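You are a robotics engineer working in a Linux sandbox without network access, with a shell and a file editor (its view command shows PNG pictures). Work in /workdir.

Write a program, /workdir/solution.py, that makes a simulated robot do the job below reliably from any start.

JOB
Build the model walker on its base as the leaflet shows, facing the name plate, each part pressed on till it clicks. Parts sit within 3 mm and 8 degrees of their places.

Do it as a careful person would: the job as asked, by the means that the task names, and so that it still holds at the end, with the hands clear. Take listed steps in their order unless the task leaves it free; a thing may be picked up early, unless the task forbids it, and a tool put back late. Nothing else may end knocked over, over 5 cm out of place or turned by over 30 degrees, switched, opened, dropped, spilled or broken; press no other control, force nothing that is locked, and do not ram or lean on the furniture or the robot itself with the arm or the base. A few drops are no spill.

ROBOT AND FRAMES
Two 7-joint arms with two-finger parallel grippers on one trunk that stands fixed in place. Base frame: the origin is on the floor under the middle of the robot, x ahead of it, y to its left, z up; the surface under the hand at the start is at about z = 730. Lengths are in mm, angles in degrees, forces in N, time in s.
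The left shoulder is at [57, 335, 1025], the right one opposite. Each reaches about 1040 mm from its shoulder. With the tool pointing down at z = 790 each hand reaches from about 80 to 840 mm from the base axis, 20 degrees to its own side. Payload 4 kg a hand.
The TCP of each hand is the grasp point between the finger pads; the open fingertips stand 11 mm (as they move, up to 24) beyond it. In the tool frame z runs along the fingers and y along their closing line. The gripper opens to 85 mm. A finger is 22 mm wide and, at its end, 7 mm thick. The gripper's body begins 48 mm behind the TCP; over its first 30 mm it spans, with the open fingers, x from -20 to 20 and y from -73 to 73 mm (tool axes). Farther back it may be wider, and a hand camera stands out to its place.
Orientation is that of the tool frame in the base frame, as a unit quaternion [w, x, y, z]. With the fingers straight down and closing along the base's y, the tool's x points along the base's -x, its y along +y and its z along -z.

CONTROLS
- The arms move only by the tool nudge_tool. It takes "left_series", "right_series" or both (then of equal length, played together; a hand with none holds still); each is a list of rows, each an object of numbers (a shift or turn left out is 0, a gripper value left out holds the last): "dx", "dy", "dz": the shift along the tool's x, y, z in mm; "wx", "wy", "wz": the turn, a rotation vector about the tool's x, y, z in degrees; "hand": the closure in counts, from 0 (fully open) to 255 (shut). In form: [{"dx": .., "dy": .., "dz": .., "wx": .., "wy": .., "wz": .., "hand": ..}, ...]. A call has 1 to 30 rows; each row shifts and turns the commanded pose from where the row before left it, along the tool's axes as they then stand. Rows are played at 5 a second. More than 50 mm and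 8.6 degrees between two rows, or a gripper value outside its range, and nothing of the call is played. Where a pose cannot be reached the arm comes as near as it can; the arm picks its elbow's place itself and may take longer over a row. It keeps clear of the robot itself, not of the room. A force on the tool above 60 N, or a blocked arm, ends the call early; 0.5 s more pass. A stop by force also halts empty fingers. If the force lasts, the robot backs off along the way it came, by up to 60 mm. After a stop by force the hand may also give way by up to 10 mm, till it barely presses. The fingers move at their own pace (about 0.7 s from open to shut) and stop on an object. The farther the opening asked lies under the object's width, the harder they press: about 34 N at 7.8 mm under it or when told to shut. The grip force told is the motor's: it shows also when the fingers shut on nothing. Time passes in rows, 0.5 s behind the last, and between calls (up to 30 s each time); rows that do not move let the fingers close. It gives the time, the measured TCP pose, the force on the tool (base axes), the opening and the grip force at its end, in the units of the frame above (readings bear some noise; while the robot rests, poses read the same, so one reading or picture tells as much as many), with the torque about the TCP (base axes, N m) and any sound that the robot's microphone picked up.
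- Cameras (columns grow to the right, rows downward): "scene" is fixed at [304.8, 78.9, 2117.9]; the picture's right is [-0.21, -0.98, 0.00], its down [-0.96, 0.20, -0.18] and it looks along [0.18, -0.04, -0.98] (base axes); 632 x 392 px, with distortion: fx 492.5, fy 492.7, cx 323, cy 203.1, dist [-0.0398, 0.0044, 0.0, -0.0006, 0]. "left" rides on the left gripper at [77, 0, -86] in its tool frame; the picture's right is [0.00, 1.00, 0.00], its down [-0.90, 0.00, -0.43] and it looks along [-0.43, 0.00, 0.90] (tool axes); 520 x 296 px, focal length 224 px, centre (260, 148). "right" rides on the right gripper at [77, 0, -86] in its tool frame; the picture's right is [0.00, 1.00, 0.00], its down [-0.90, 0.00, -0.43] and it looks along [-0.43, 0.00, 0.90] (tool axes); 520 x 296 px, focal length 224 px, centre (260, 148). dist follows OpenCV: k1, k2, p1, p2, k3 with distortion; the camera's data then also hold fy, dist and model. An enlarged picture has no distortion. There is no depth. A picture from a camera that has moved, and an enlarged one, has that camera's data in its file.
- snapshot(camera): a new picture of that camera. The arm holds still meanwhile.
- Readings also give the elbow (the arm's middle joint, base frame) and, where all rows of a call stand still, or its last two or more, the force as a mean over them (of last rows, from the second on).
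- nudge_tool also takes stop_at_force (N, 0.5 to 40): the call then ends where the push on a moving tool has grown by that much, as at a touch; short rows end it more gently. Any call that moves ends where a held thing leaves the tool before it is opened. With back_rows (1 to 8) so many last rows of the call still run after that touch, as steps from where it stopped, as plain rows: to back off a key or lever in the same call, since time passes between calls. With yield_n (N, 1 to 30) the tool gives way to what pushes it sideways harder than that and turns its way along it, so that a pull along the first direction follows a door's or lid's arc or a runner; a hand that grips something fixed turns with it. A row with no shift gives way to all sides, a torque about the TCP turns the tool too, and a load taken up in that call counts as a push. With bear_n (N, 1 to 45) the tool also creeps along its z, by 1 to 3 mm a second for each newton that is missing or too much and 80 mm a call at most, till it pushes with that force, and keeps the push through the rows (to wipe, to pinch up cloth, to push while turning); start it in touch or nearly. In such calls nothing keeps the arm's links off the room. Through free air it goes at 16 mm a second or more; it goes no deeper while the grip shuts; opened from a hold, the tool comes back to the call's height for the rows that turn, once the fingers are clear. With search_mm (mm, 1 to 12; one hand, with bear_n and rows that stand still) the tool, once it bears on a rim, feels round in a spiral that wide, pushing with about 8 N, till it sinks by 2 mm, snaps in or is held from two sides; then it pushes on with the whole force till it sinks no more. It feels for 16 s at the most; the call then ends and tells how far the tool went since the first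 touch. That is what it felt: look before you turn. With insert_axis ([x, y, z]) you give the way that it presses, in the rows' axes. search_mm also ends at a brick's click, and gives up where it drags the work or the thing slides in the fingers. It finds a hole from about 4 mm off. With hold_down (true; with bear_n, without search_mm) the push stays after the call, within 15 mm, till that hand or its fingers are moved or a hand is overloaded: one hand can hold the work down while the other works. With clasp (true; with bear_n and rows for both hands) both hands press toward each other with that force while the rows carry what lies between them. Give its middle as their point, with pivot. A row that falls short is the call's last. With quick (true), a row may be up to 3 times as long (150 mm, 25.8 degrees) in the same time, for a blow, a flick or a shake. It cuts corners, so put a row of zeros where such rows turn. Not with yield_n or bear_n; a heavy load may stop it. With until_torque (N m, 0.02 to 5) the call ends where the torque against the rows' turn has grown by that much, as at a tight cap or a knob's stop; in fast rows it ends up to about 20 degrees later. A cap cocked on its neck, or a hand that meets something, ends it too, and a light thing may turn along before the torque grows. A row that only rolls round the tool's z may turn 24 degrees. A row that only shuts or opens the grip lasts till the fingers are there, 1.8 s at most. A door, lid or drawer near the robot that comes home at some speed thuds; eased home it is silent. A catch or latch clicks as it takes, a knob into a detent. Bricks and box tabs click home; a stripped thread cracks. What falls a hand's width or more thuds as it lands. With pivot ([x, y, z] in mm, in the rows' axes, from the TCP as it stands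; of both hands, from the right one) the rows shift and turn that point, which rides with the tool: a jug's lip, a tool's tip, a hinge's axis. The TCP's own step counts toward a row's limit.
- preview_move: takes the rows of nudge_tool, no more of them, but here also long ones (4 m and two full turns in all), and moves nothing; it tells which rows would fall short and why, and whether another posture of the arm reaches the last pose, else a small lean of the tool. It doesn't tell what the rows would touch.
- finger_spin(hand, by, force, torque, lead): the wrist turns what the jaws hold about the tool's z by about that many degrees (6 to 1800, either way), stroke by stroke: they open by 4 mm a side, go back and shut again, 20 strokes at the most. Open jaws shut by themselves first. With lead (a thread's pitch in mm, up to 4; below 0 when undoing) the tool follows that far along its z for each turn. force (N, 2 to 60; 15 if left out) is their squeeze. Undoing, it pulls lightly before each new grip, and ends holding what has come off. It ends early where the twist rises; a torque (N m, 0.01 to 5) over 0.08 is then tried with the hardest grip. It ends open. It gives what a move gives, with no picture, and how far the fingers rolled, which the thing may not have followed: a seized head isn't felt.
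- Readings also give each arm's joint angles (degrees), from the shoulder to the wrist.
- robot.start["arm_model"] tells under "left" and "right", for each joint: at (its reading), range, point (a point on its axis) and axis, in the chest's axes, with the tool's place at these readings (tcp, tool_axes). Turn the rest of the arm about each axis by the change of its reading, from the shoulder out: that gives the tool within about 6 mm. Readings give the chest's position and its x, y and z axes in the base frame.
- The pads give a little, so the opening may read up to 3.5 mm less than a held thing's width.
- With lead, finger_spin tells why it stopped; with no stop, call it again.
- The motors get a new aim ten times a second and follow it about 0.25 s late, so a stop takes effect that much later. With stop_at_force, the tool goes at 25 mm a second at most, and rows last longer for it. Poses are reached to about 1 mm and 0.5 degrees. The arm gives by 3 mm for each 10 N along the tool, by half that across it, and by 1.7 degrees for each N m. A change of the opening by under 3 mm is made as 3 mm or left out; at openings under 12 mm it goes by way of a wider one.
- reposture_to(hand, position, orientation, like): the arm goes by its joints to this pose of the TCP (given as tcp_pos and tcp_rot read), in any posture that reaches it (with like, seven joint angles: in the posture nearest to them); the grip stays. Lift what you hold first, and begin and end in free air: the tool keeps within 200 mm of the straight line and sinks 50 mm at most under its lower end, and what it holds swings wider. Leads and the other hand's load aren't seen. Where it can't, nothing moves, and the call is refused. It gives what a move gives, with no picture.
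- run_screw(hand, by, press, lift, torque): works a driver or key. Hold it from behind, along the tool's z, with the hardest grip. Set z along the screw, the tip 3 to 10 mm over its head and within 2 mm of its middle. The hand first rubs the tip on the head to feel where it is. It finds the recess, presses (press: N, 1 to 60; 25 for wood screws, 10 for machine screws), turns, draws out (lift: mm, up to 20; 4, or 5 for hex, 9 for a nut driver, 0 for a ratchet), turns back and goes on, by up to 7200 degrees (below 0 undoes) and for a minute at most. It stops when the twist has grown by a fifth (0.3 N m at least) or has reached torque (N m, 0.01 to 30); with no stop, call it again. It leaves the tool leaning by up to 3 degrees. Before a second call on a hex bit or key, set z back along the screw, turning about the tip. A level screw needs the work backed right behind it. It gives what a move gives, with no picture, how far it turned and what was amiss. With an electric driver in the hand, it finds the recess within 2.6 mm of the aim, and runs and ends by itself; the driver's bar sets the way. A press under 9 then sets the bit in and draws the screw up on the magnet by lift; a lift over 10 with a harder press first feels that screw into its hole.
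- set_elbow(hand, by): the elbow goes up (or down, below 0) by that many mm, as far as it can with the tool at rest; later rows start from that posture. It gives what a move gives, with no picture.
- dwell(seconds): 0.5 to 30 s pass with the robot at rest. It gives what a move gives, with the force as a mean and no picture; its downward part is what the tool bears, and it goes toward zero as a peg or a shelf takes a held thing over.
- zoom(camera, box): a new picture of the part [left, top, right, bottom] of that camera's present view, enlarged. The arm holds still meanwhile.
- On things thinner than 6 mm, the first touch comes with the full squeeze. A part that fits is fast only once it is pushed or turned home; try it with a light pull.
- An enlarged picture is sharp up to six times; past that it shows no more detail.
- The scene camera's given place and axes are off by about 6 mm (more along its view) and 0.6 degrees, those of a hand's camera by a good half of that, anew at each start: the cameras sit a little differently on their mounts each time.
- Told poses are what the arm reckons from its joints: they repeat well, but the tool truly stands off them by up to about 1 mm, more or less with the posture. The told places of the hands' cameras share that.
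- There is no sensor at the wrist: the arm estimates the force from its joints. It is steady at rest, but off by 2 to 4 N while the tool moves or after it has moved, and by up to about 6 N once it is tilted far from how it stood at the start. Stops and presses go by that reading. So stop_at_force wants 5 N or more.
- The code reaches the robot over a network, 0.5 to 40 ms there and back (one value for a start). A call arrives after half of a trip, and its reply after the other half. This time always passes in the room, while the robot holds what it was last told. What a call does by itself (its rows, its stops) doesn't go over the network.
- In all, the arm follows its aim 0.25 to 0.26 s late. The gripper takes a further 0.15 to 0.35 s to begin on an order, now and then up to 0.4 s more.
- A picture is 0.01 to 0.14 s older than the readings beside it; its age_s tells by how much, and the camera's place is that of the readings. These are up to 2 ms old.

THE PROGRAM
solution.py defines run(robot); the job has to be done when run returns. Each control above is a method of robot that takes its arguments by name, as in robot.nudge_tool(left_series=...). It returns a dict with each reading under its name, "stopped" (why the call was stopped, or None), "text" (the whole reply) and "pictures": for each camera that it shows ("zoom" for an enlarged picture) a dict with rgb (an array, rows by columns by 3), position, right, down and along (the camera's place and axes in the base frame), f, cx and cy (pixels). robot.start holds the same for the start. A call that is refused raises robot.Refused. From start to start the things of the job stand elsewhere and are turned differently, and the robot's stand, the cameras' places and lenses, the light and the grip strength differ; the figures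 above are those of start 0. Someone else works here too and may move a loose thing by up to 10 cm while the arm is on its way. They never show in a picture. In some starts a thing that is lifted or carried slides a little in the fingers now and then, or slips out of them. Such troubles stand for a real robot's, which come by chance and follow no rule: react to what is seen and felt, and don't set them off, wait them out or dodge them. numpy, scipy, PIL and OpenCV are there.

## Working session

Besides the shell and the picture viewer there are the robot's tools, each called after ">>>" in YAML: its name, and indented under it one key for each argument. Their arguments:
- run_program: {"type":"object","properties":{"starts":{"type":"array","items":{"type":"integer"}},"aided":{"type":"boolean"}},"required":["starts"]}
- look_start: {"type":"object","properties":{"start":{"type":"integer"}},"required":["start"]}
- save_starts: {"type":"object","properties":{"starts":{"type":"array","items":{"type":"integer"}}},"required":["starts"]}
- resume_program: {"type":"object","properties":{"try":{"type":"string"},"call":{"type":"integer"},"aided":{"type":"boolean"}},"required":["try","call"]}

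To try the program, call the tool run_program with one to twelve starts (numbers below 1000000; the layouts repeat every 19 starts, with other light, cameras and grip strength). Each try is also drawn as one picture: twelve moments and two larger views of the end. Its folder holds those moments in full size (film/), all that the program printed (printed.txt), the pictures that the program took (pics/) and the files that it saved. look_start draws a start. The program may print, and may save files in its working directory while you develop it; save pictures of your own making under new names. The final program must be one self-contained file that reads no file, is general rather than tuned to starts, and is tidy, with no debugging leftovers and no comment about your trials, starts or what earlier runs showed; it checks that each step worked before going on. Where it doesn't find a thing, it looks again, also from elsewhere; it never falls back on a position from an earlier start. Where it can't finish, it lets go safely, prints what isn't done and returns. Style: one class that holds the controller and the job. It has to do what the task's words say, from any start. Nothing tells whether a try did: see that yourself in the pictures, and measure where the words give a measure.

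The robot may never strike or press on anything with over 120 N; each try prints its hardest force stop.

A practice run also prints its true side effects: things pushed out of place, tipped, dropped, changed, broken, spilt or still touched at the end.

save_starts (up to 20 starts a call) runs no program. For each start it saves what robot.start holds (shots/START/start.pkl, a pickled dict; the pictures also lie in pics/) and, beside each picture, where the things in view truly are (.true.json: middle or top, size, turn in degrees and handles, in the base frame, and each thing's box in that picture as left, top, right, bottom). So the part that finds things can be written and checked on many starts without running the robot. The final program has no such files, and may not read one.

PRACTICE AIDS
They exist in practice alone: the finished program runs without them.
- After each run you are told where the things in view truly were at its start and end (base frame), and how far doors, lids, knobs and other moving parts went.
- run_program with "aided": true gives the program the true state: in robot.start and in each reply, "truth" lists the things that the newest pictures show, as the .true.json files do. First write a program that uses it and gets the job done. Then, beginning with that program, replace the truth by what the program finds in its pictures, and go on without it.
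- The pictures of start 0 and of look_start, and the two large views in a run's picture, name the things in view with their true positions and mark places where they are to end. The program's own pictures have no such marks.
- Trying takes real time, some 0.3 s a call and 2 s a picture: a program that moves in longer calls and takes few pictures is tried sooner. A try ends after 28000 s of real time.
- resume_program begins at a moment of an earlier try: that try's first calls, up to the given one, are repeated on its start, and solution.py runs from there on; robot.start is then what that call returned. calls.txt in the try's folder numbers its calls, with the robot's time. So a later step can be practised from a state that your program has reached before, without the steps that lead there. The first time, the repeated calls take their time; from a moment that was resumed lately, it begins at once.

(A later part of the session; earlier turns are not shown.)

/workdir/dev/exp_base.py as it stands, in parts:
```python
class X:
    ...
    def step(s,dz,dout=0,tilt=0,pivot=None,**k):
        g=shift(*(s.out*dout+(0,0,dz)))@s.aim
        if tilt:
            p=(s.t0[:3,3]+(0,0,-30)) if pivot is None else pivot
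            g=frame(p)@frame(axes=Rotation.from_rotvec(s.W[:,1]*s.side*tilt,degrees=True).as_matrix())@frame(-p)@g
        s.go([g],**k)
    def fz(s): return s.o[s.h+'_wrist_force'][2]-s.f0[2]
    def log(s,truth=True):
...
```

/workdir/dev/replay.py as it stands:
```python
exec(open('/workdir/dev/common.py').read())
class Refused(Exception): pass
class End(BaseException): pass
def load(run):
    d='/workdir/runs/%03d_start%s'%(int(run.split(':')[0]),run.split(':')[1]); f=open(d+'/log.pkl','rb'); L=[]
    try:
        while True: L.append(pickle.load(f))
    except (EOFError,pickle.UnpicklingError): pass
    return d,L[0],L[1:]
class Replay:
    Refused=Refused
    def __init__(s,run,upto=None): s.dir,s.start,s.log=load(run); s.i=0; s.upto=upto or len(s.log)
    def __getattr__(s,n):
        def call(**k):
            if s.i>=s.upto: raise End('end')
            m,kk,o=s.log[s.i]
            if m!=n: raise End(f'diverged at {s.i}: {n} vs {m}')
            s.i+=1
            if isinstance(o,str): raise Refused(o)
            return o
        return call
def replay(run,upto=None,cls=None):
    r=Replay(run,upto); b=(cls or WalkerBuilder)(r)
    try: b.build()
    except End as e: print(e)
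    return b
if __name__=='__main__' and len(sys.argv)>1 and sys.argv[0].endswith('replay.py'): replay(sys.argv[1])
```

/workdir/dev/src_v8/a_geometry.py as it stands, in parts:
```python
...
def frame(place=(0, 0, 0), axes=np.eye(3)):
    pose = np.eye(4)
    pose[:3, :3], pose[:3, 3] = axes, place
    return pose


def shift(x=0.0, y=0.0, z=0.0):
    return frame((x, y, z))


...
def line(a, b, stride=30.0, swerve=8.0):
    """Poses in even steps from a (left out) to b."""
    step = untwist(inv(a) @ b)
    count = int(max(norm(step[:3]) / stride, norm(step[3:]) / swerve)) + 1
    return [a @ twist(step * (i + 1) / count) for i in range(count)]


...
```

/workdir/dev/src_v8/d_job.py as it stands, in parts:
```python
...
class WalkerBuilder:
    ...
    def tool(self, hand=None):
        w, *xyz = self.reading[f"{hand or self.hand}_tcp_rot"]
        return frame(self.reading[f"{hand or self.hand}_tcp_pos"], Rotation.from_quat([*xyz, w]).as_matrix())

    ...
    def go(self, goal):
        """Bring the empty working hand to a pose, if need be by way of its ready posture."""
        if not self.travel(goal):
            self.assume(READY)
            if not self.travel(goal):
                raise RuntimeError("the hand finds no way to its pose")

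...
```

```bash
cd /workdir/runs; awk '$1>500' 029_start1002/say.txt | cut -c1-230 | head -90
```

```text
 508.7 s    sight 1.38 moved [1.3 1.3]
 509.8 s    sight 1.43 moved [0.7 0.6]
 513.2 s    gap 22.0 of 22, force 37.8 off [ 0.1 -0.6  0.2  0.2 -0.2 -0.2]
 516.4 s    walker 1.25 changed [-0.5 -0.2  0.  -0.   0.   1.1]
 516.4 s    play 0.87 [ 0.6  0.8 -0.2] turned [-0.1  0.9 -1.5]
 516.4 s    held 1.32 1.43 fast changed [ 0.4 -0.3  0.3  0.  -0.  -0. ]
 520.1 s    held 1.38 1.42 fast changed [-0.1 -0.4 -0.1  0.  -0.  -0. ]
 527.1 s    push 8.8/2/-0.1 8.5/2/-0.4 8.3/3/-0.6 tip
 528.0 s    aside [0. 0.] air [0.4 0.4 9. ] landed [0.  0.9 8.6]
 538.3 s    push 7.8/2/-0.5 7.3/3/-1.1 6.8/5/-0.9 6.5/7/-0.7 5.9/8/-0.9 5.0/10/-0.5 4.1/12/-0.4 3.9/12/-0.1 3.3/13/0.1 0.3/12/0.7 click
 539.5 s    aside [-0.5 -1. ] air [-0.7 -1.1  9. ] landed [-1.  -1.2  0.7]
 539.5 s  the lamp arm is pressed home
 539.5 s    footing 0.60 plate 10 changed [-1.2  0.  -0. ]
 539.5 s    square [-0.5  0.1 -0. ] 1.4 force [1.4, -1.1, 3.6]
 540.6 s    square [-0.5  0.4 -0. ] 0.3 force [2.0, -0.1, 4.0]
 541.3 s    square [-0.1  0.2 -0. ] 0.3 force [1.6, 1.5, 3.6]
 543.7 s    footing 0.78 plate 0 changed [ 0.7 -0.5 -0. ]
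 548.8 s    footing 0.82 plate 15 changed [-0.6  0.4  0. ]
 557.1 s    footing 0.76 plate 76 changed [ 0.6 -0.2 -0.2]
 557.1 s      lamp arm 0.71 [-0.5  1.8 -0.  -0.2  0.   0.3] misfit 1.9
 557.1 s      claw arm 0.76 [-0.5 -1.2  0.8  0.1  1.6  3.3] misfit 2.0
 557.1 s  head: left 15>15 w26
 568.5 s    sight 1.47 moved [5.  1.5]
 569.8 s    sight 1.47 moved [0.8 0.4]
 574.0 s    gap 26.0 of 26, force 37.9 off [ 0.2 -0.1  0.1 -0.2 -0.2  0.1]
 580.2 s    walker 1.28 changed [-0.8 -0.8  0.  -0.  -0.   2.1]
 580.2 s    play 0.79 [0.1 0.3 0.3] turned [0.1 0.9 0.7]
 580.2 s    held 1.11 1.41 LOOSE changed [-5.4 -0.7  1.3 -0.5 15.4  0.1]
 585.1 s    held 1.42 1.42 fast changed [ 0.   0.1  0.   0.  -0.  -0. ]
 591.7 s    push 13.0/2 12.9/3 12.9/6 tip
 592.6 s    aside [0. 0.] air [ 0.4  0.  13.2] landed [ 0.3 -0.2 12.9]
 597.8 s    push 9.2/2 9.2/5 9.2/7 tip
 598.6 s    aside [-0.5 -1. ] air [-0.5 -0.9 13.4] landed [ 0.  -0.9 13.3]
 604.5 s    push 8.9/1 8.9/4 8.9/6 9.1/8 tip
 605.4 s    aside [ 1.5 -1.5] air [ 0.9 -1.9 13.7] landed [ 1.  -1.7 13.5]
 626.0 s    push 8.3/1 7.6/3 6.3/3 5.4/4 5.1/6 4.8/8 3.9/8 3.7/11 3.5/12 3.1/14 3.0/16 2.7/18 2.6/20 2.5/22 2.4/24 2.0/26 1.7/27 1.3/29 0.3/31 -0.0/31 -0.3/32 -0.5/32 -0.7/33 -1.0/34 jam
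 627.8 s    aside [-0.5  1.5] air [ 0.1  1.9 14.9] landed [1.  0.3 3.6]
 627.8 s    held 1.40 1.42 fast changed [ 0.5  0.1  0.4 -0.  -0.   0. ]
 627.8 s    no click, off [0.6 0.8 3.7]
 653.7 s    push 7.2/-1 5.7/0 5.3/3 4.6/4 4.0/5 3.1/8 3.0/9 2.9/11 2.6/13 2.7/16 2.6/17 2.5/19 2.4/21 2.3/23 2.2/25 2.1/27 2.0/29 1.9/31 1.9/32 1.8/33 1.7/34 jam
 674.9 s    push 7.8/-0 7.0/2 5.9/3 5.4/5 5.1/6 4.9/8 4.7/10 4.2/12 4.2/16 4.1/18 4.1/18 4.0/22 4.0/23 3.9/25 3.8/27 3.8/29 3.7/31 3.7/32 3.7/34 3.7/35 jam
 697.7 s    push 7.8/-0 6.4/-0 5.6/2 4.8/5 4.6/7 4.4/8 4.0/10 3.9/12 3.6/13 3.7/16 3.5/18 3.3/19 3.2/21 3.2/22 3.0/24 2.9/27 2.8/29 2.8/31 2.7/32 2.7/33 2.6/34 2.6/35 jam
 700.4 s  trouble: the head stands on its peg but does not go home
 700.4 s  head: left 32>30 w26
 707.1 s    sight 1.16 moved [14.4  7.2]
 707.1 s  head: left 27>30 w26
 711.7 s    sight 1.36 moved [15.6  6.4]
 713.3 s    sight 1.32 moved [6.2 6.8]
 714.9 s    sight 1.30 moved [7.  6.5]
 714.9 s  head: left 41>30 w26
 719.7 s    sight 1.24 moved [9.8 2.1]
 721.1 s    sight 1.27 moved [4.6 5.6]
 722.6 s    sight 1.25 moved [ 3.1 17.3]
 722.6 s  head: right 27>15 w28
 735.8 s    sight 1.31 moved [8.5 5.1]
 737.2 s    sight 1.33 moved [1.9 7.2]
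 738.7 s    sight 1.26 moved [3.6 4.5]
 738.7 s  head: right 24>15 w28
 743.6 s    sight 1.26 moved [2.8 2.5]
 745.2 s    sight 1.30 moved [ 8.1 89.5]
 745.2 s  head: right 37>30 w26
 750.9 s    sight 1.17 moved [ 9.6 92.9]
 750.9 s  head: right 23>30 w28, right 15>15 w28
 756.2 s    sight 1.25 moved [ 13.7 177.4]
 756.2 s  head: right 27>15 w28
 761.2 s    sight 1.25 moved [8.8 3. ]
 762.9 s    sight 1.29 moved [6.7 6.3]
 764.5 s    sight 1.30 moved [4.4 5.6]
 766.0 s    sight 1.30 moved [ 8.6 12.4]
 767.7 s    sight 1.29 moved [1.9 5.9]
 769.3 s  head: right 22>15 w28
 773.4 s    sight 1.30 moved [2.2 3.4]
 774.9 s    sight 1.35 moved [11.6 90.1]
 774.9 s  head: right 38>30 w26
 780.5 s    sight 1.35 moved [14.6 92.1]
 780.5 s  head: right 21>30 w28
 786.0 s    sight 1.32 moved [ 1.9 10.6]
 787.6 s    sight 1.31 moved [ 5.2 14. ]
 789.4 s    sight 1.33 moved [9.7 4.4]
 791.6 s    sight 1.32 moved [ 6.2 13. ]
 793.9 s    sight 1.39 moved [ 8.2 89.6]
 793.9 s  head: right 23>30 w26, right 15>15 w28
 800.3 s    sight 1.15 moved [15.4 90.2]
 800.3 s  head: right 24>15 w28, right 15>15 w28
 805.9 s    sight 1.08 moved [9.1 8.1]
 807.6 s    sight 1.17 moved [ 11.  179.7]
 813.0 s  not done: the head is not on
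```

View /workdir/runs/029_start1002/film.png

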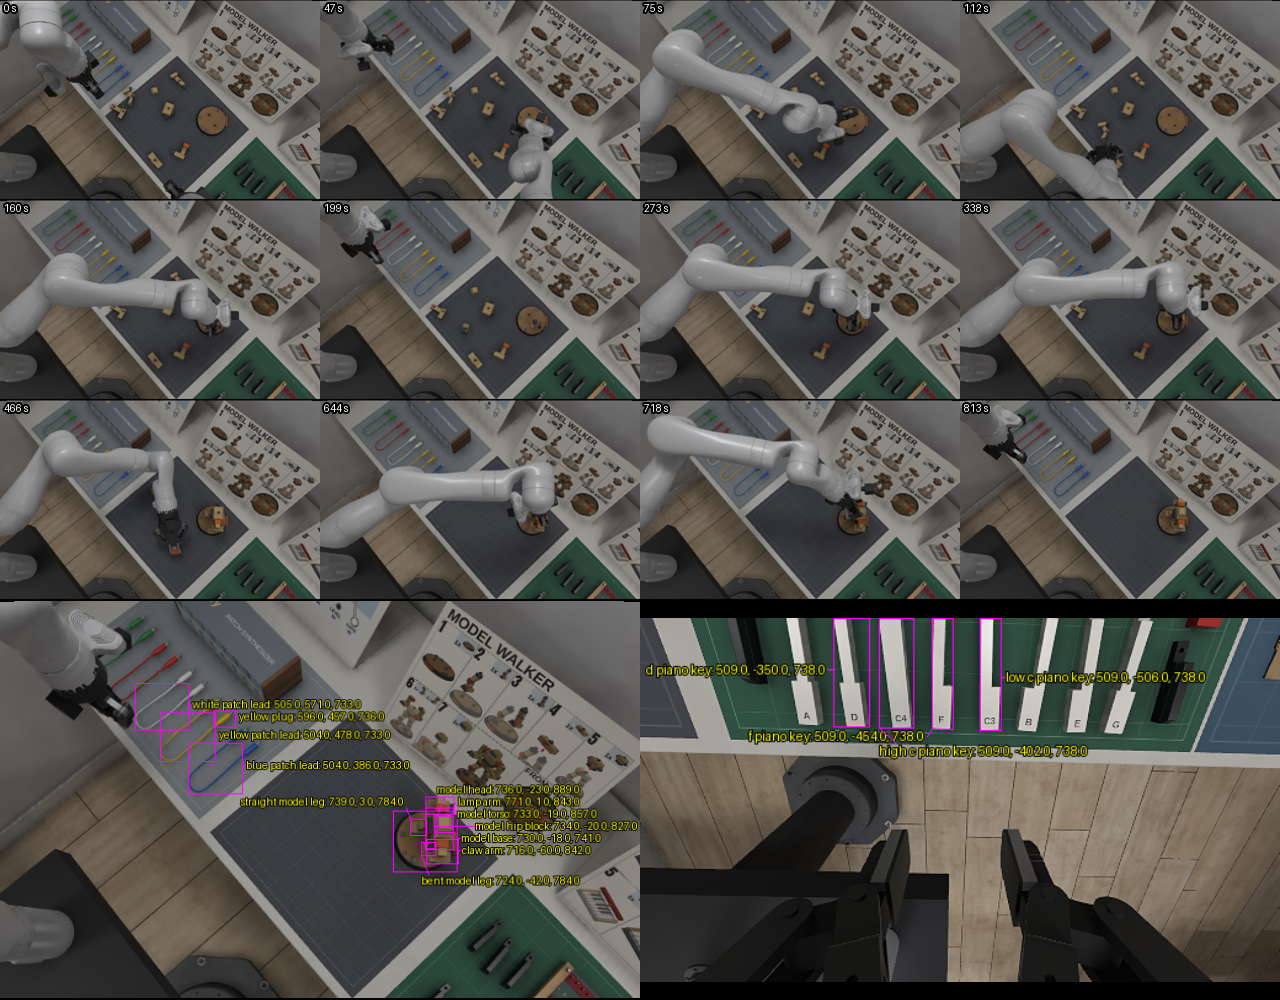

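```bash
cd /workdir/dev; cat calls.py; ls ../runs/029_start1002; ls ../runs/029_start1002/pics | tail -45 | head -30; python3 - <<'EOF'
import json,glob
for f in glob.glob('/workdir/runs/029_start1002/*.json'): print(f)
EOF
```

```text
exec(open('/workdir/dev/replay.py').read())
d,st,L=load(sys.argv[1]); t0,t1=float(sys.argv[2]),float(sys.argv[3]); t=0; pics=[]
for i,(n,k,o) in enumerate(L):
    if isinstance(o,dict) and 'time_s' in o: t=o['time_s']
    if t0<=t<=t1 and n!='preview_move':
        h='left' if 'left_series' in k or k.get('hand')=='left' else 'right'
        if isinstance(o,str): print(i+1,n,o[:100]); continue
        if n in('zoom','snapshot'):
            print(i+1,n,k); pics.append(list(o['pictures'].values())[0]['rgb'][...,::-1]); continue
        print(i+1,t,n[:5],h[0],len(k.get(h+'_series',[])),{a:b for a,b in k.items() if 'series' not in a and a not in('insert_axis','position','orientation','like','hand')} or '',o[h+'_tcp_pos'],o[h+'_wrist_force'],o[h+'_moment'],o[h+'_finger_gap'],o.get('heard',''),(o['stopped'] or '')[:200])
if pics: tiles([(255*(p/255.)**.75).astype('u1') for p in pics],'/workdir/dev/o.png',2)
calls.txt
film
film.png
log.pkl
pics
printed.txt
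say.txt
solution.py
718_zoom.png
720_zoom.json
720_zoom.png
722_zoom.json
722_zoom.png
726_zoom.json
726_zoom.png
728_zoom.json
728_zoom.png
732_zoom.json
732_zoom.png
737_zoom.json
737_zoom.png
741_zoom.json
741_zoom.png
743_zoom.json
743_zoom.png
745_zoom.json
745_zoom.png
747_zoom.json
747_zoom.png
749_zoom.json
749_zoom.png
754_zoom.json
754_zoom.png
756_zoom.json
756_zoom.png
760_zoom.json
760_zoom.png
764_zoom.json
```

```bash
cd /workdir/dev; OMP_NUM_THREADS=1 python3 calls.py 029:1002 574 640 | grep -E "zoom|snap"; OMP_NUM_THREADS=1 python3 calls.py 029:1002 605 630 | cut -c1-150;  OMP_NUM_THREADS=1 python3 calls.py 029:1002 579 715 >/dev/null
```

```text
491 zoom {'camera': 'left', 'box': [171, 27, 342, 125]}
492 zoom {'camera': 'left', 'box': [181, 142, 337, 231]}
497 zoom {'camera': 'left', 'box': [183, 143, 337, 230]}
553 zoom {'camera': 'left', 'box': [183, 143, 337, 231]}
523 605.4 nudge l 2  [721.0, -10.5, 913.5] [-0.2, -0.1, 0.4] [0.08, 0.18, 0.09] 26.0  
524 606.1 nudge l 1  [720.9, -10.6, 916.9] [-1.1, -0.2, 0.5] [0.08, 0.06, 0.12] 26.0  
525 606.9 nudge l 1  [719.1, -7.4, 917.0] [-1.8, -1.0, 1.6] [0.28, 0.02, 0.23] 26.0  
526 607.6 nudge l 1  [720.0, -6.8, 914.4] [-1.0, -0.2, 1.8] [0.18, 0.13, 0.18] 26.0  
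527 608.4 nudge l 1  [719.9, -6.8, 914.8] [-1.6, 0.0, 1.2] [0.08, -0.01, 0.18] 26.0  
528 609.1 nudge l 1  [719.8, -6.9, 912.3] [-1.6, -0.7, 1.9] [0.24, 0.05, 0.25] 26.0  
529 609.9 nudge l 1  [719.1, -7.6, 911.6] [-3.0, -1.2, 3.9] [0.22, 0.03, 0.25] 26.0  
530 610.6 nudge l 1  [719.3, -7.2, 910.3] [-1.9, -1.3, 4.4] [0.19, 0.11, 0.21] 26.0  
531 611.3 nudge l 1  [719.2, -7.4, 909.4] [-2.4, -1.1, 5.7] [0.16, 0.09, 0.22] 26.0  
532 612.1 nudge l 1  [719.3, -7.6, 909.1] [-2.6, -1.1, 7.6] [0.17, 0.1, 0.21] 26.0  
533 612.8 nudge l 1  [719.5, -7.8, 908.8] [-2.9, -0.5, 8.8] [0.14, 0.09, 0.21] 26.0  
534 613.5 nudge l 1  [719.4, -7.9, 907.9] [-3.1, 0.1, 9.6] [0.07, 0.0, 0.19] 26.0  
535 614.3 nudge l 1  [719.9, -8.1, 907.7] [-3.8, 0.3, 11.9] [0.01, 0.0, 0.18] 26.0  
536 615.0 nudge l 1  [720.1, -8.1, 907.5] [-4.7, 0.0, 13.7] [0.0, -0.01, 0.18] 26.0  
537 615.8 nudge l 1  [719.9, -7.8, 907.1] [-3.8, -0.3, 15.3] [0.0, 0.05, 0.14] 26.0  
538 616.5 nudge l 1  [720.2, -8.0, 907.0] [-5.0, 0.4, 17.0] [0.02, 0.03, 0.15] 26.0  
539 617.2 nudge l 1  [720.3, -7.8, 906.7] [-4.8, 0.4, 19.0] [-0.03, 0.06, 0.12] 26.0  
540 618.0 nudge l 1  [720.5, -7.9, 906.6] [-5.2, 0.7, 21.5] [-0.03, 0.09, 0.11] 26.0  
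541 618.7 nudge l 1  [720.7, -8.0, 906.5] [-5.8, 1.0, 23.4] [-0.02, 0.11, 0.09] 26.0  
542 619.4 nudge l 1  [721.0, -8.1, 906.4] [-6.7, 1.8, 25.4] [-0.06, 0.08, 0.09] 26.0  
543 620.2 nudge l 1  [720.9, -7.8, 906.0] [-6.5, 1.5, 27.4] [-0.05, 0.03, 0.15] 26.0  
544 620.9 nudge l 1  [720.9, -7.7, 905.7] [-6.8, 1.4, 28.4] [-0.05, 0.03, 0.19] 26.0  
545 621.6 nudge l 1  [721.2, -7.8, 905.3] [-7.3, 1.7, 30.4] [-0.03, 0.02, 0.04] 26.0  
546 622.4 nudge l 1  [721.2, -8.1, 904.3] [-5.9, 2.1, 32.5] [-0.08, -0.02, 0.01] 26.0  
547 623.1 nudge l 1  [721.3, -8.0, 904.0] [-6.2, 1.6, 32.4] [-0.11, 0.02, 0.02] 26.0  
548 623.8 nudge l 1  [721.3, -8.4, 903.7] [-6.0, 2.0, 33.6] [-0.13, -0.02, 0.03] 26.0  
549 624.6 nudge l 1  [721.1, -8.1, 903.5] [-6.0, 1.0, 33.7] [-0.16, -0.03, 0.07] 26.0  
550 625.3 nudge l 1  [721.1, -8.1, 903.3] [-5.7, 0.9, 34.5] [-0.19, -0.04, 0.06] 26.0  
551 626.0 nudge l 1  [721.4, -8.2, 903.0] [-5.7, 0.9, 35.3] [-0.19, -0.02, 0.18] 26.0  
552 627.8 nudge l 6  [720.0, -7.7, 903.1] [-3.6, 1.5, 3.4] [0.03, 0.2, 0.13] 26.0  
553 zoom {'camera': 'left', 'box': [183, 143, 337, 231]}
554 629.5 nudge l 1  [721.8, -7.6, 903.3] [-1.9, -0.4, 2.3] [0.17, 0.07, 0.22] 38.1  
```

View /workdir/dev/o.png

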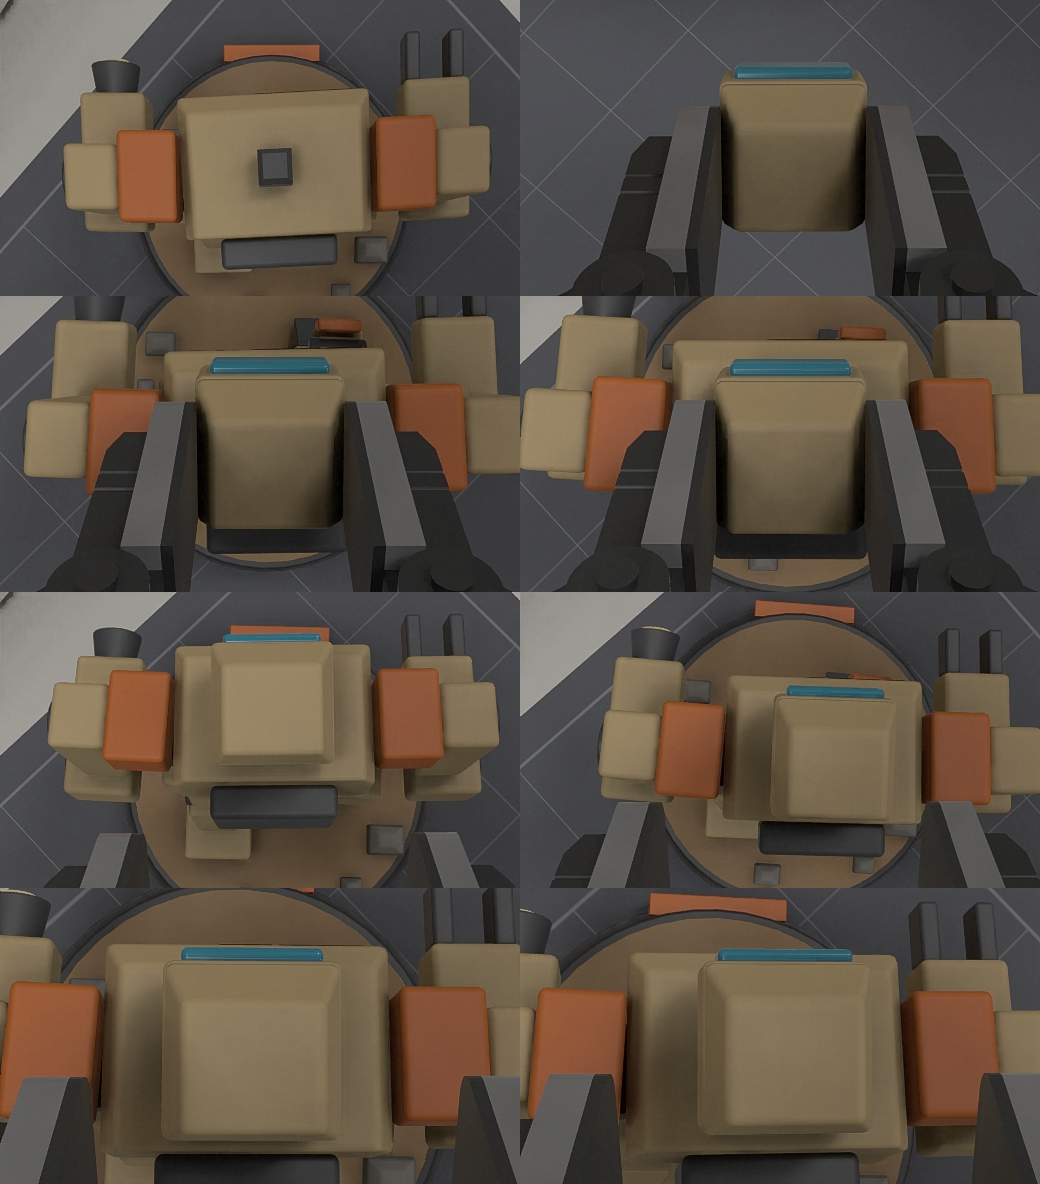

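```bash
cd /workdir/dev; cat mkexp.sh; ls; grep -n "" ../runs/029_start1002/calls.txt | sed -n '553,560p;625,640p' | cut -c1-140; grep -h -A1 -B3 "head is pressed" ../runs/029_start10*/say.txt | grep push | cut -c1-200
```

```text
#!/bin/sh
cd /workdir/dev; { sed -n '1,/^# -* shapes/p' src/a_geometry.py; cat exp_base.py; cat; } > ../solution.py
a0.txt
a1.txt
an1.py
an10.py
an11.py
an12.py
an2.py
an3.py
an4.py
an5.py
an6.py
an7.py
an8.py
an9.py
c1.txt
cad.py
cadstate.pkl
calls.py
carrydbg.py
common.py
drift.py
dump.py
e1.py
e2.py
e3.py
e4.py
e5.py
e6.py
e7.py
ed1.py
ed10.py
ed11.py
ed12.py
ed2.py
ed3.py
ed4.py
ed5.py
ed6.py
ed7.py
ed8.py
ed9.py
evol.py
exp_base.py
fitcad.py
fl1.py
fl2.py
g1.pkl
g1.txt
g2.pkl
g3.pkl
g4.pkl
g_33.png
g_39.png
gather.py
kin0.py
lib0.py
mk.sh
mkexp.sh
mont.py
o.png
p1.txt
p2.txt
pdbg.py
plantest.py
probe_peck.py
probe_pop.py
pt_1.txt
pt_2.txt
pv.py
rec.py
replay.py
sl1.py
src
src_v1
src_v2
src_v3
src_v4
src_v5
src_v6
src_v7
src_v8
state_33.pkl
state_39.pkl
sv.py
sv_26_36.pkl
sv_26_37.pkl
sv_26_40.pkl
sv_27_41.pkl
t1.py
t2.py
t30.py
t30_106.txt
t30_108.txt
t30_16.txt
t31.py
t31_106.txt
t31_108.txt
t32.py
t32_33.txt
t32_39.txt
t33.py
t33_33.txt
t33_39.txt
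t34.py
t35.py
tr.py
unused.py
views_26_30.pkl
views_26_34.pkl
views_26_35.pkl
views_26_36.pkl
views_26_37.pkl
views_26_40.pkl
views_27_33.pkl
views_27_39.pkl
views_27_41.pkl
vis0.py
553:553 627.8 s zoom
554:554 629.5 s nudge_tool
555:555 630.6 s nudge_tool
556:556 632.0 s nudge_tool
557:557 632.1 s preview_move
558:558 632.1 s preview_move
559:559 632.1 s preview_move
560:560 632.2 s preview_move
625:625 687.4 s nudge_tool
626:626 688.1 s nudge_tool
627:627 688.9 s nudge_tool
628:628 689.6 s nudge_tool
629:629 690.3 s nudge_tool
630:630 691.1 s nudge_tool
631:631 691.8 s nudge_tool
632:632 692.5 s nudge_tool
633:633 693.3 s nudge_tool
634:634 694.0 s nudge_tool
635:635 694.7 s nudge_tool
636:636 695.5 s nudge_tool
637:637 696.2 s nudge_tool
638:638 697.0 s nudge_tool
639:639 697.7 s nudge_tool
640:640 699.4 s nudge_tool
 412.8 s    push 8.5/2 7.9/4 6.9/4 6.5/7 6.2/8 5.1/9 4.5/12 4.2/13 3.6/14 -0.2/13 click
 481.8 s    push 8.6/1 8.0/2 6.8/5 6.5/7 5.5/8 4.7/11 4.2/12 0.2/11 click
 519.6 s    push 8.7/-1 7.8/1 6.7/2 6.2/3 5.7/6 5.1/7 4.3/9 3.8/11 3.5/13 -0.7/11 click
 502.8 s    push 8.1/2 7.2/5 6.8/7 6.3/8 5.1/9 4.4/12 3.9/14 0.0/12 click
 525.1 s    push 9.1/0 8.0/2 6.9/4 6.5/6 6.2/7 4.9/8 4.4/9 4.1/10 3.4/13 -0.4/10 click
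 471.4 s    push 8.3/-0 7.4/1 6.7/3 5.9/5 5.7/6 4.5/7 4.0/9 3.5/10 3.2/11 -1.2/9 click
 415.6 s    push 9.0/0 7.5/2 6.6/4 5.5/6 5.0/9 4.0/10 3.3/13 2.8/14 -1.4/11 click
 587.1 s    push 9.1/2 7.8/4 6.9/5 6.3/7 5.1/8 4.5/10 4.2/12 3.7/13 -0.5/11 click
 410.6 s    push 8.5/1 7.9/2 7.0/4 6.6/5 6.0/7 5.0/9 4.6/11 4.0/14 3.7/15 -0.5/11 click
```

```bash
cd /workdir/dev; cat exp_base.py; OMP_NUM_THREADS=1 python3 calls.py 029:1002 640 701 | awk 'NR%3==0' | cut -c1-130 | tail -28
```

```text
class X:
    def __init__(s,robot,hand,yaw,side):
        s.r=robot; s.h=hand; s.o=robot.start; s.aim=s.tool(); s.t0=s.tool(); s.f0=np.array(s.o[hand+'_wrist_force'])
        s.W=(turn('z',yaw))[:3,:3]; s.out=s.W[:,0]*side; s.side=side; s.heard=''
    def tool(s):
        w,*xyz=s.o[s.h+'_tcp_rot']; return frame(s.o[s.h+'_tcp_pos'],Rotation.from_quat([*xyz,w]).as_matrix())
    def go(s,poses,**k):
        steps=[untwist(inv(a)@b) for a,b in zip([s.aim,*poses],poses)]
        s.o=s.r.nudge_tool(**{s.h+'_series':[dict(zip(('dx','dy','dz','wx','wy','wz'),map(float,x))) for x in steps]},**k); s.aim=poses[-1]
        if s.o['stopped']: s.aim=s.tool()
        s.heard=s.o.get('heard','')
    def step(s,dz,dout=0,tilt=0,pivot=None,**k):
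        g=shift(*(s.out*dout+(0,0,dz)))@s.aim
        if tilt:
            p=(s.t0[:3,3]+(0,0,-30)) if pivot is None else pivot
            g=frame(p)@frame(axes=Rotation.from_rotvec(s.W[:,1]*s.side*tilt,degrees=True).as_matrix())@frame(-p)@g
        s.go([g],**k)
    def fz(s): return s.o[s.h+'_wrist_force'][2]-s.f0[2]
    def log(s,truth=True):
        d=(s.tool()-s.t0)[:3,3]@s.W; f=(np.array(s.o[s.h+'_wrist_force'])-s.f0)@s.W; rv=Rotation.from_matrix(s.tool()[:3,:3]@s.t0[:3,:3].T).as_rotvec(degrees=True)@s.W
        t=''
        if truth:
            T=s.r.snapshot(camera='scene').get('truth',[]); T=T if isinstance(T,list) else T['things']
            T+=[x for x in (lambda q:q if isinstance(q,list) else q['things'])(s.r.snapshot(camera=s.h).get('truth',[]))] if truth==2 else []
            D={x['name']:x for x in T}
            for n in ('model base','bent model leg','model hip block','model torso','lamp arm','claw arm'):
                if n in D: t+=f" {n.replace('model ','')[:4]} {','.join('%.0f'%v for v in D[n]['centre'])}/{D[n]['tilt']:.0f}"
        print(f"d {d[0]*s.side:.1f},{d[1]:.1f},{d[2]:.1f} r {rv[1]*s.side:.1f} f {f[0]*s.side:.1f},{f[1]:.1f},{f[2]:.1f} {s.heard}{t}")
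569 641.7 nudge l 1  [721.0, -11.7, 921.4] [-5.3, 2.7, 7.2] [-0.13, 0.01, 0.08] 0.0  
572 643.9 nudge l 1  [721.4, -11.9, 920.3] [-4.5, 2.5, 13.1] [-0.16, 0.11, 0.04] 0.0  
575 646.1 nudge l 1  [721.9, -12.0, 920.0] [-5.3, 2.9, 18.9] [-0.14, 0.05, 0.05] 0.0  
578 648.4 nudge l 1  [722.2, -12.1, 919.7] [-5.7, 2.7, 24.5] [-0.11, 0.0, 0.06] 0.0  
581 650.6 nudge l 1  [722.9, -12.6, 919.4] [-7.1, 3.4, 31.1] [-0.09, -0.01, 0.06] 0.0  
584 653.0 nudge l 1  [722.8, -12.3, 919.2] [-6.6, 3.9, 35.3] [-0.17, -0.03, 0.0] 0.0  
587 656.4 nudge l 2  [723.1, -12.2, 948.4] [-0.6, 0.2, -0.5] [0.04, -0.08, 0.07] 0.0  
592 660.9 nudge l 1  [721.6, -11.5, 923.4] [-0.2, -0.7, 0.7] [0.17, 0.08, 0.05] 0.0  
595 663.1 nudge l 1  [721.1, -11.9, 921.0] [-2.1, 0.8, 6.0] [0.07, 0.28, 0.03] 0.0  
598 665.3 nudge l 1  [721.3, -12.2, 920.3] [-3.1, 0.1, 11.4] [0.07, 0.2, 0.01] 0.0  
601 667.5 nudge l 1  [721.6, -12.5, 919.7] [-3.2, 0.5, 18.8] [-0.03, 0.18, 0.01] 0.0  
604 669.7 nudge l 1  [721.9, -12.7, 919.6] [-4.6, 1.3, 24.0] [-0.11, 0.2, -0.03] 0.0  
607 672.0 nudge l 1  [721.9, -12.5, 919.4] [-5.0, 1.4, 29.9] [-0.19, 0.21, -0.03] 0.0  
610 674.2 nudge l 1  [721.9, -12.5, 919.3] [-6.1, 1.5, 34.8] [-0.25, 0.28, -0.03] 0.0  
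613 677.6 nudge l 2  [722.2, -12.7, 948.6] [-1.2, -0.4, -0.2] [0.04, -0.13, 0.18] 0.0  
618 682.1 nudge l 1  [721.9, -12.1, 923.9] [0.6, 2.5, 1.0] [-0.41, 0.2, 0.2] 0.0  
621 684.4 nudge l 1  [721.6, -11.9, 920.9] [-1.0, 2.1, 6.7] [-0.28, 0.11, 0.19] 0.0  
624 686.6 nudge l 1  [721.9, -12.5, 920.1] [-2.3, 2.6, 12.0] [-0.35, 0.12, 0.16] 0.0  
627 688.9 nudge l 1  [723.1, -12.8, 919.8] [-3.8, 2.8, 17.2] [-0.27, 0.03, 0.15] 0.0  
630 691.1 nudge l 1  [723.1, -12.9, 919.3] [-3.6, 3.0, 22.9] [-0.32, 0.02, 0.14] 0.0  
633 693.3 nudge l 1  [722.8, -12.6, 919.0] [-3.8, 3.7, 28.3] [-0.34, 0.09, 0.19] 0.0  
636 695.5 nudge l 1  [722.8, -12.5, 918.8] [-4.6, 3.7, 33.2] [-0.33, 0.01, 0.14] 0.0  
639 697.7 nudge l 1  [722.8, -12.3, 918.7] [-5.1, 4.2, 36.4] [-0.38, 0.03, 0.12] 0.0  
```

```bash
cd /workdir/dev; sh mkexp.sh <<'EOF'
def show(robot,cam='left'):
    T=robot.snapshot(camera=cam).get('truth',[]); T=T if isinstance(T,list) else T['things']
    for x in T:
        if x['name'] in('model head','model torso','model hip block','model base','claw arm','lamp arm'): print({k:v for k,v in x.items() if k not in('box',)})
def run(robot):
    show(robot)
    x=X(robot,'left',45,1)
    for i in range(26):
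        x.step(-2)
        if i%2 or x.heard: x.log(False)
        if x.fz()>50 or x.heard: break
    show(robot)
EOF
```

```text
(no output)
```

>>> resume_program:
  try: "029_start1002"
  call: 553
  aided: true

```text
start 1002: the program ran to its end; ended at 648 s after 28 calls; force stops 0; side effects: walker torso is still touched; walker head is still touched; picture: runs/030_start1002/film.png
truly, at the start (base frame, mm): model base middle [727.0, -17.0, 741.0], turned 45.0 degrees; bent model leg middle [545.0, 272.0, 740.0], turned -105.0 degrees; straight model leg middle [738.0, 191.0, 740.0], turned -103.0 degrees; model hip block middle [452.0, 16.0, 742.0], turned -92.0 degrees; model torso middle [626.0, 127.0, 755.0], turned -153.0 degrees; claw arm middle [553.0, -18.0, 745.0], turned 21.0 degrees; lamp arm middle [463.0, 264.0, 742.0], turned -70.0 degrees; model head middle [637.0, 229.0, 740.0], turned -121.0 degrees; blue patch lead middle [504.0, 386.0, 733.0]; blue plug middle [596.0, 365.0, 736.0], turned -90.0 degrees; black piano key middle [527.0, -246.0, 744.0], turned -93.0 degrees; blue plug middle [596.0, 407.0, 736.0], turned -90.0 degrees; yellow patch lead middle [504.0, 478.0, 733.0]; a piano key middle [509.0, -298.0, 738.0], turned -92.0 degrees; yellow plug middle [596.0, 457.0, 736.0], turned -90.0 degrees; yellow plug middle [596.0, 499.0, 736.0], turned -90.0 degrees
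truly, at the end (base frame, mm): model base middle [730.0, -18.0, 741.0], turned 44.0 degrees; bent model leg middle [724.0, -42.0, 784.0], turned 42.0 degrees; model torso middle [732.0, -19.0, 856.0], turned 46.0 degrees; claw arm middle [715.0, -60.0, 843.0], turned 46.0 degrees; lamp arm middle [771.0, 1.0, 843.0], turned 42.0 degrees; model head middle [735.0, -21.0, 885.0], turned 46.0 degrees; model walker leaflet middle [958.0, 35.0, 863.0], turned -83.0 degrees; f piano key middle [509.0, -454.0, 738.0], turned -92.0 degrees; low c piano key middle [509.0, -506.0, 738.0], turned -87.0 degrees; black piano key middle [687.0, -231.0, 744.0], turned -93.0 degrees; high c piano key middle [509.0, -402.0, 738.0], turned -87.0 degrees; d piano key middle [509.0, -350.0, 738.0], turned -89.0 degrees; black piano key middle [677.0, -273.0, 744.0], turned -86.0 degrees; a piano key middle [509.0, -298.0, 738.0], turned -92.0 degrees; black piano key middle [527.0, -246.0, 744.0], turned -93.0 degrees; black piano key middle [687.0, -319.0, 744.0], turned -88.0 degrees
{'name': 'model base', 'centre': [729.0, -17.0, 741.0], 'size': [124.0, 124.0, 23.0], 'yaw': 44.0, 'tilt': 0, 'foot_top_z': [730.0, 753.0]}
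{'name': 'model hip block', 'centre': [731.0, -19.0, 827.0], 'size': [62.0, 28.0, 25.0], 'yaw': 42.0, 'tilt': 1, 'foot_top_z': [814.0, 839.0]}
{'name': 'model torso', 'centre': [729.0, -16.0, 856.0], 'size': [76.0, 43.0, 51.0], 'yaw': 46.0, 'tilt': 1, 'foot_top_z': [830.0, 882.0]}
{'name': 'claw arm', 'centre': [711.0, -57.0, 843.0], 'size': [34.0, 55.0, 58.0], 'yaw': 46.0, 'tilt': 1, 'foot_top_z': [813.0, 872.0]}
{'name': 'lamp arm', 'centre': [768.0, 3.0, 843.0], 'size': [34.0, 50.0, 58.0], 'yaw': 42.0, 'tilt': 1, 'foot_top_z': [813.0, 872.0]}
{'name': 'model head', 'centre': [730.0, -17.0, 886.0], 'size': [26.0, 28.0, 21.0], 'yaw': 46.0, 'tilt': 13, 'foot_top_z': [873.0, 900.0]}
d 0.0,-0.7,0.0 r 0.0 f 0.2,1.8,4.3 
d 0.1,-1.3,0.0 r -0.1 f 0.1,2.4,7.9 
d 0.4,-2.1,0.0 r -0.1 f 0.2,3.3,12.4 
d 0.7,-2.5,0.0 r -0.1 f 0.1,3.7,16.1 
d 0.8,-3.2,-0.1 r -0.2 f -0.4,3.8,19.8 
d 0.9,-4.3,-0.6 r -0.4 f -0.4,3.9,23.7 
d 1.0,-4.8,-0.9 r -0.5 f -0.5,3.5,27.1 
d 0.8,-6.4,-1.0 r -0.5 f 0.1,4.1,30.2 
d 0.8,-7.2,-2.6 r -0.6 f -0.6,2.8,32.2 
d 0.5,-6.7,-5.4 r -0.3 f 0.1,4.1,35.4 
d 0.4,-6.0,-4.9 r 0.0 f 0.6,2.7,0.4 
d 0.3,-6.2,-4.9 r -0.0 f 1.2,3.3,4.9 
d 0.4,-6.6,-5.0 r -0.1 f 0.8,4.5,8.9 
{'name': 'model base', 'centre': [730.0, -18.0, 741.0], 'size': [124.0, 124.0, 23.0], 'yaw': 44.0, 'tilt': 0, 'foot_top_z': [730.0, 753.0]}
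{'name': 'model hip block', 'centre': [734.0, -20.0, 827.0], 'size': [62.0, 28.0, 25.0], 'yaw': 41.0, 'tilt': 4, 'foot_top_z': [813.0, 841.0]}
{'name': 'model torso', 'centre': [732.0, -19.0, 856.0], 'size': [76.0, 43.0, 51.0], 'yaw': 46.0, 'tilt': 4, 'foot_top_z': [829.0, 883.0]}
{'name': 'claw arm', 'centre': [715.0, -60.0, 843.0], 'size': [34.0, 55.0, 58.0], 'yaw': 46.0, 'tilt': 4, 'foot_top_z': [812.0, 873.0]}
{'name': 'lamp arm', 'centre': [771.0, 1.0, 843.0], 'size': [34.0, 50.0, 58.0], 'yaw': 42.0, 'tilt': 4, 'foot_top_z': [812.0, 873.0]}
{'name': 'model head', 'centre': [735.0, -21.0, 885.0], 'size': [26.0, 28.0, 21.0], 'yaw': 46.0, 'tilt': 5, 'foot_top_z': [873.0, 897.0]}
```

```bash
cd /workdir/dev; sh mkexp.sh <<'EOF'
def show(robot,cam='left'):
    T=robot.snapshot(camera=cam).get('truth',[]); T=T if isinstance(T,list) else T['things']
    print('  '+'; '.join(f"{x['name'][6:]} {x['centre']} {x['yaw']} t{x['tilt']}" for x in T if x['name'] in('model head','model torso','model base')))
def push(x,most=30):
    o=''
    for i in range(26):
        x.step(-2); o+=f" {(x.tool()-x.t0)[2,3]:.1f}/{x.fz():.0f}{x.heard}"
        if x.fz()>most or x.heard: break
    print(o); x.go(line(x.aim,shift(z=0.5)@x.tool(),6))
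def run(robot):
    x=X(robot,'left',45,1)
    p=np.array([730,-18,875.])
    R=frame(p)@frame(axes=Rotation.from_rotvec(x.W[:,0]*13,degrees=True).as_matrix())@frame(-p)
    x.go(line(x.aim,R@x.aim,5,2)); x.log(False); show(robot)
    push(x); show(robot)
    if x.heard: return
    x.go(line(x.aim,shift(z=4)@x.aim,1)); x.log(False); show(robot)
    push(x); show(robot)
    x.go(line(x.aim,shift(z=10)@x.aim,1)); x.log(False); show(robot)
    push(x); show(robot)
EOF
cd ../runs; for f in 02[3-9]_start*/say.txt; do awk -v f=${f%/*} '/LOOSE/{s=$0; sub(/.*changed /,"",s); gsub(/[][]/," ",s); split(s,a," "); if (a[5]>5||a[5]<-5) {l=l" "a[5]"("a[1]")"}} /^ *[0-9.]+ s  [a-z ]+!*: (left|right)/{if(l!="")print f,n,l,o; l="";o=""; n=$3$4} / push /{o=o" "$NF}  /trouble/{o=o" TR"} END{if(l!="")print f,n,l,o}' $f; done | grep -E "tip|click|jam|miss"
```

```text
029_start1002 hip:left  5.8(-2.)  click
029_start1002 head:left  15.4(-5.4)  tip tip tip jam jam jam jam TR
```

>>> resume_program:
  try: "029_start1002"
  call: 553
  aided: true

```text
start 1002: the program ran to its end; ended at 674 s after 60 calls; force stops 0; side effects: walker torso is still touched; walker head is still touched; picture: runs/031_start1002/film.png
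truly, at the start (base frame, mm): model base middle [727.0, -17.0, 741.0], turned 45.0 degrees; bent model leg middle [545.0, 272.0, 740.0], turned -105.0 degrees; straight model leg middle [738.0, 191.0, 740.0], turned -103.0 degrees; model hip block middle [452.0, 16.0, 742.0], turned -92.0 degrees; model torso middle [626.0, 127.0, 755.0], turned -153.0 degrees; claw arm middle [553.0, -18.0, 745.0], turned 21.0 degrees; lamp arm middle [463.0, 264.0, 742.0], turned -70.0 degrees; model head middle [637.0, 229.0, 740.0], turned -121.0 degrees; blue patch lead middle [504.0, 386.0, 733.0]; blue plug middle [596.0, 365.0, 736.0], turned -90.0 degrees; black piano key middle [527.0, -246.0, 744.0], turned -93.0 degrees; blue plug middle [596.0, 407.0, 736.0], turned -90.0 degrees; yellow patch lead middle [504.0, 478.0, 733.0]; a piano key middle [509.0, -298.0, 738.0], turned -92.0 degrees; yellow plug middle [596.0, 457.0, 736.0], turned -90.0 degrees; yellow plug middle [596.0, 499.0, 736.0], turned -90.0 degrees
truly, at the end (base frame, mm): model base middle [731.0, -20.0, 742.0], turned 46.0 degrees; bent model leg middle [727.0, -45.0, 784.0], turned 44.0 degrees; straight model leg middle [740.0, 2.0, 785.0], turned 47.0 degrees; model torso middle [737.0, -24.0, 857.0], turned 48.0 degrees; claw arm middle [721.0, -64.0, 842.0], turned 49.0 degrees; lamp arm middle [774.0, -1.0, 842.0], turned 45.0 degrees; model head middle [743.0, -29.0, 884.0], turned 46.0 degrees; model walker leaflet middle [958.0, 35.0, 863.0], turned -83.0 degrees; f piano key middle [509.0, -454.0, 738.0], turned -92.0 degrees; low c piano key middle [509.0, -506.0, 738.0], turned -87.0 degrees; black piano key middle [687.0, -231.0, 744.0], turned -93.0 degrees; high c piano key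 middle [509.0, -402.0, 738.0], turned -87.0 degrees; d piano key middle [509.0, -350.0, 738.0], turned -89.0 degrees; black piano key middle [677.0, -273.0, 744.0], turned -86.0 degrees; a piano key middle [509.0, -298.0, 738.0], turned -92.0 degrees; black piano key middle [687.0, -319.0, 744.0], turned -88.0 degrees
d 0.1,-7.5,4.0 r -0.0 f -0.2,-2.1,1.4 
  base [729.0, -17.0, 741.0] 44.0 t0; torso [729.0, -16.0, 856.0] 46.0 t2; head [733.0, -19.0, 888.0] 46.0 t1
 4.0/3 4.0/4 3.9/7 3.6/9 3.0/11 2.6/12 -0.9/11snap
  base [729.0, -17.0, 741.0] 44.0 t0; torso [730.0, -17.0, 856.0] 46.0 t2; head [733.0, -19.0, 883.0] 46.0 t1
d 1.1,-9.4,1.2 r -0.2 f 0.2,-1.5,-7.9 
  base [729.0, -18.0, 743.0] 44.0 t1; torso [731.0, -17.0, 858.0] 46.0 t2; head [734.0, -20.0, 885.0] 46.0 t1
 1.0/-6 -0.2/-4 -0.2/-2 -0.2/1 -0.2/3 -0.2/5 -0.3/7 -0.3/10 -0.4/12 -0.5/14 -0.5/15 -0.7/18 -1.3/18 -2.1/20 -2.4/22 -2.5/23 -2.7/25 -2.9/26 -3.0/28 -3.2/30
  base [730.0, -18.0, 742.0] 45.0 t0; torso [734.0, -20.0, 857.0] 46.0 t7; head [740.0, -25.0, 883.0] 46.0 t7
d 1.6,-18.1,4.5 r -0.6 f 0.8,-2.1,-9.3 
  base [731.0, -20.0, 746.0] 46.0 t4; torso [738.0, -21.0, 863.0] 47.0 t6; head [742.0, -26.0, 890.0] 46.0 t7
 3.8/-7 1.4/-6 -0.1/-5 -1.3/-4 -1.3/-0 -1.4/3 -1.5/4 -1.7/6 -1.7/8 -1.8/10 -2.0/12 -2.1/14 -2.1/16 -2.2/18 -2.3/20 -2.4/21 -2.5/23 -2.5/25 -2.9/28 -3.0/29 -2.9/32
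  base [731.0, -20.0, 742.0] 46.0 t0; torso [737.0, -24.0, 857.0] 48.0 t10; head [743.0, -29.0, 884.0] 46.0 t7
```

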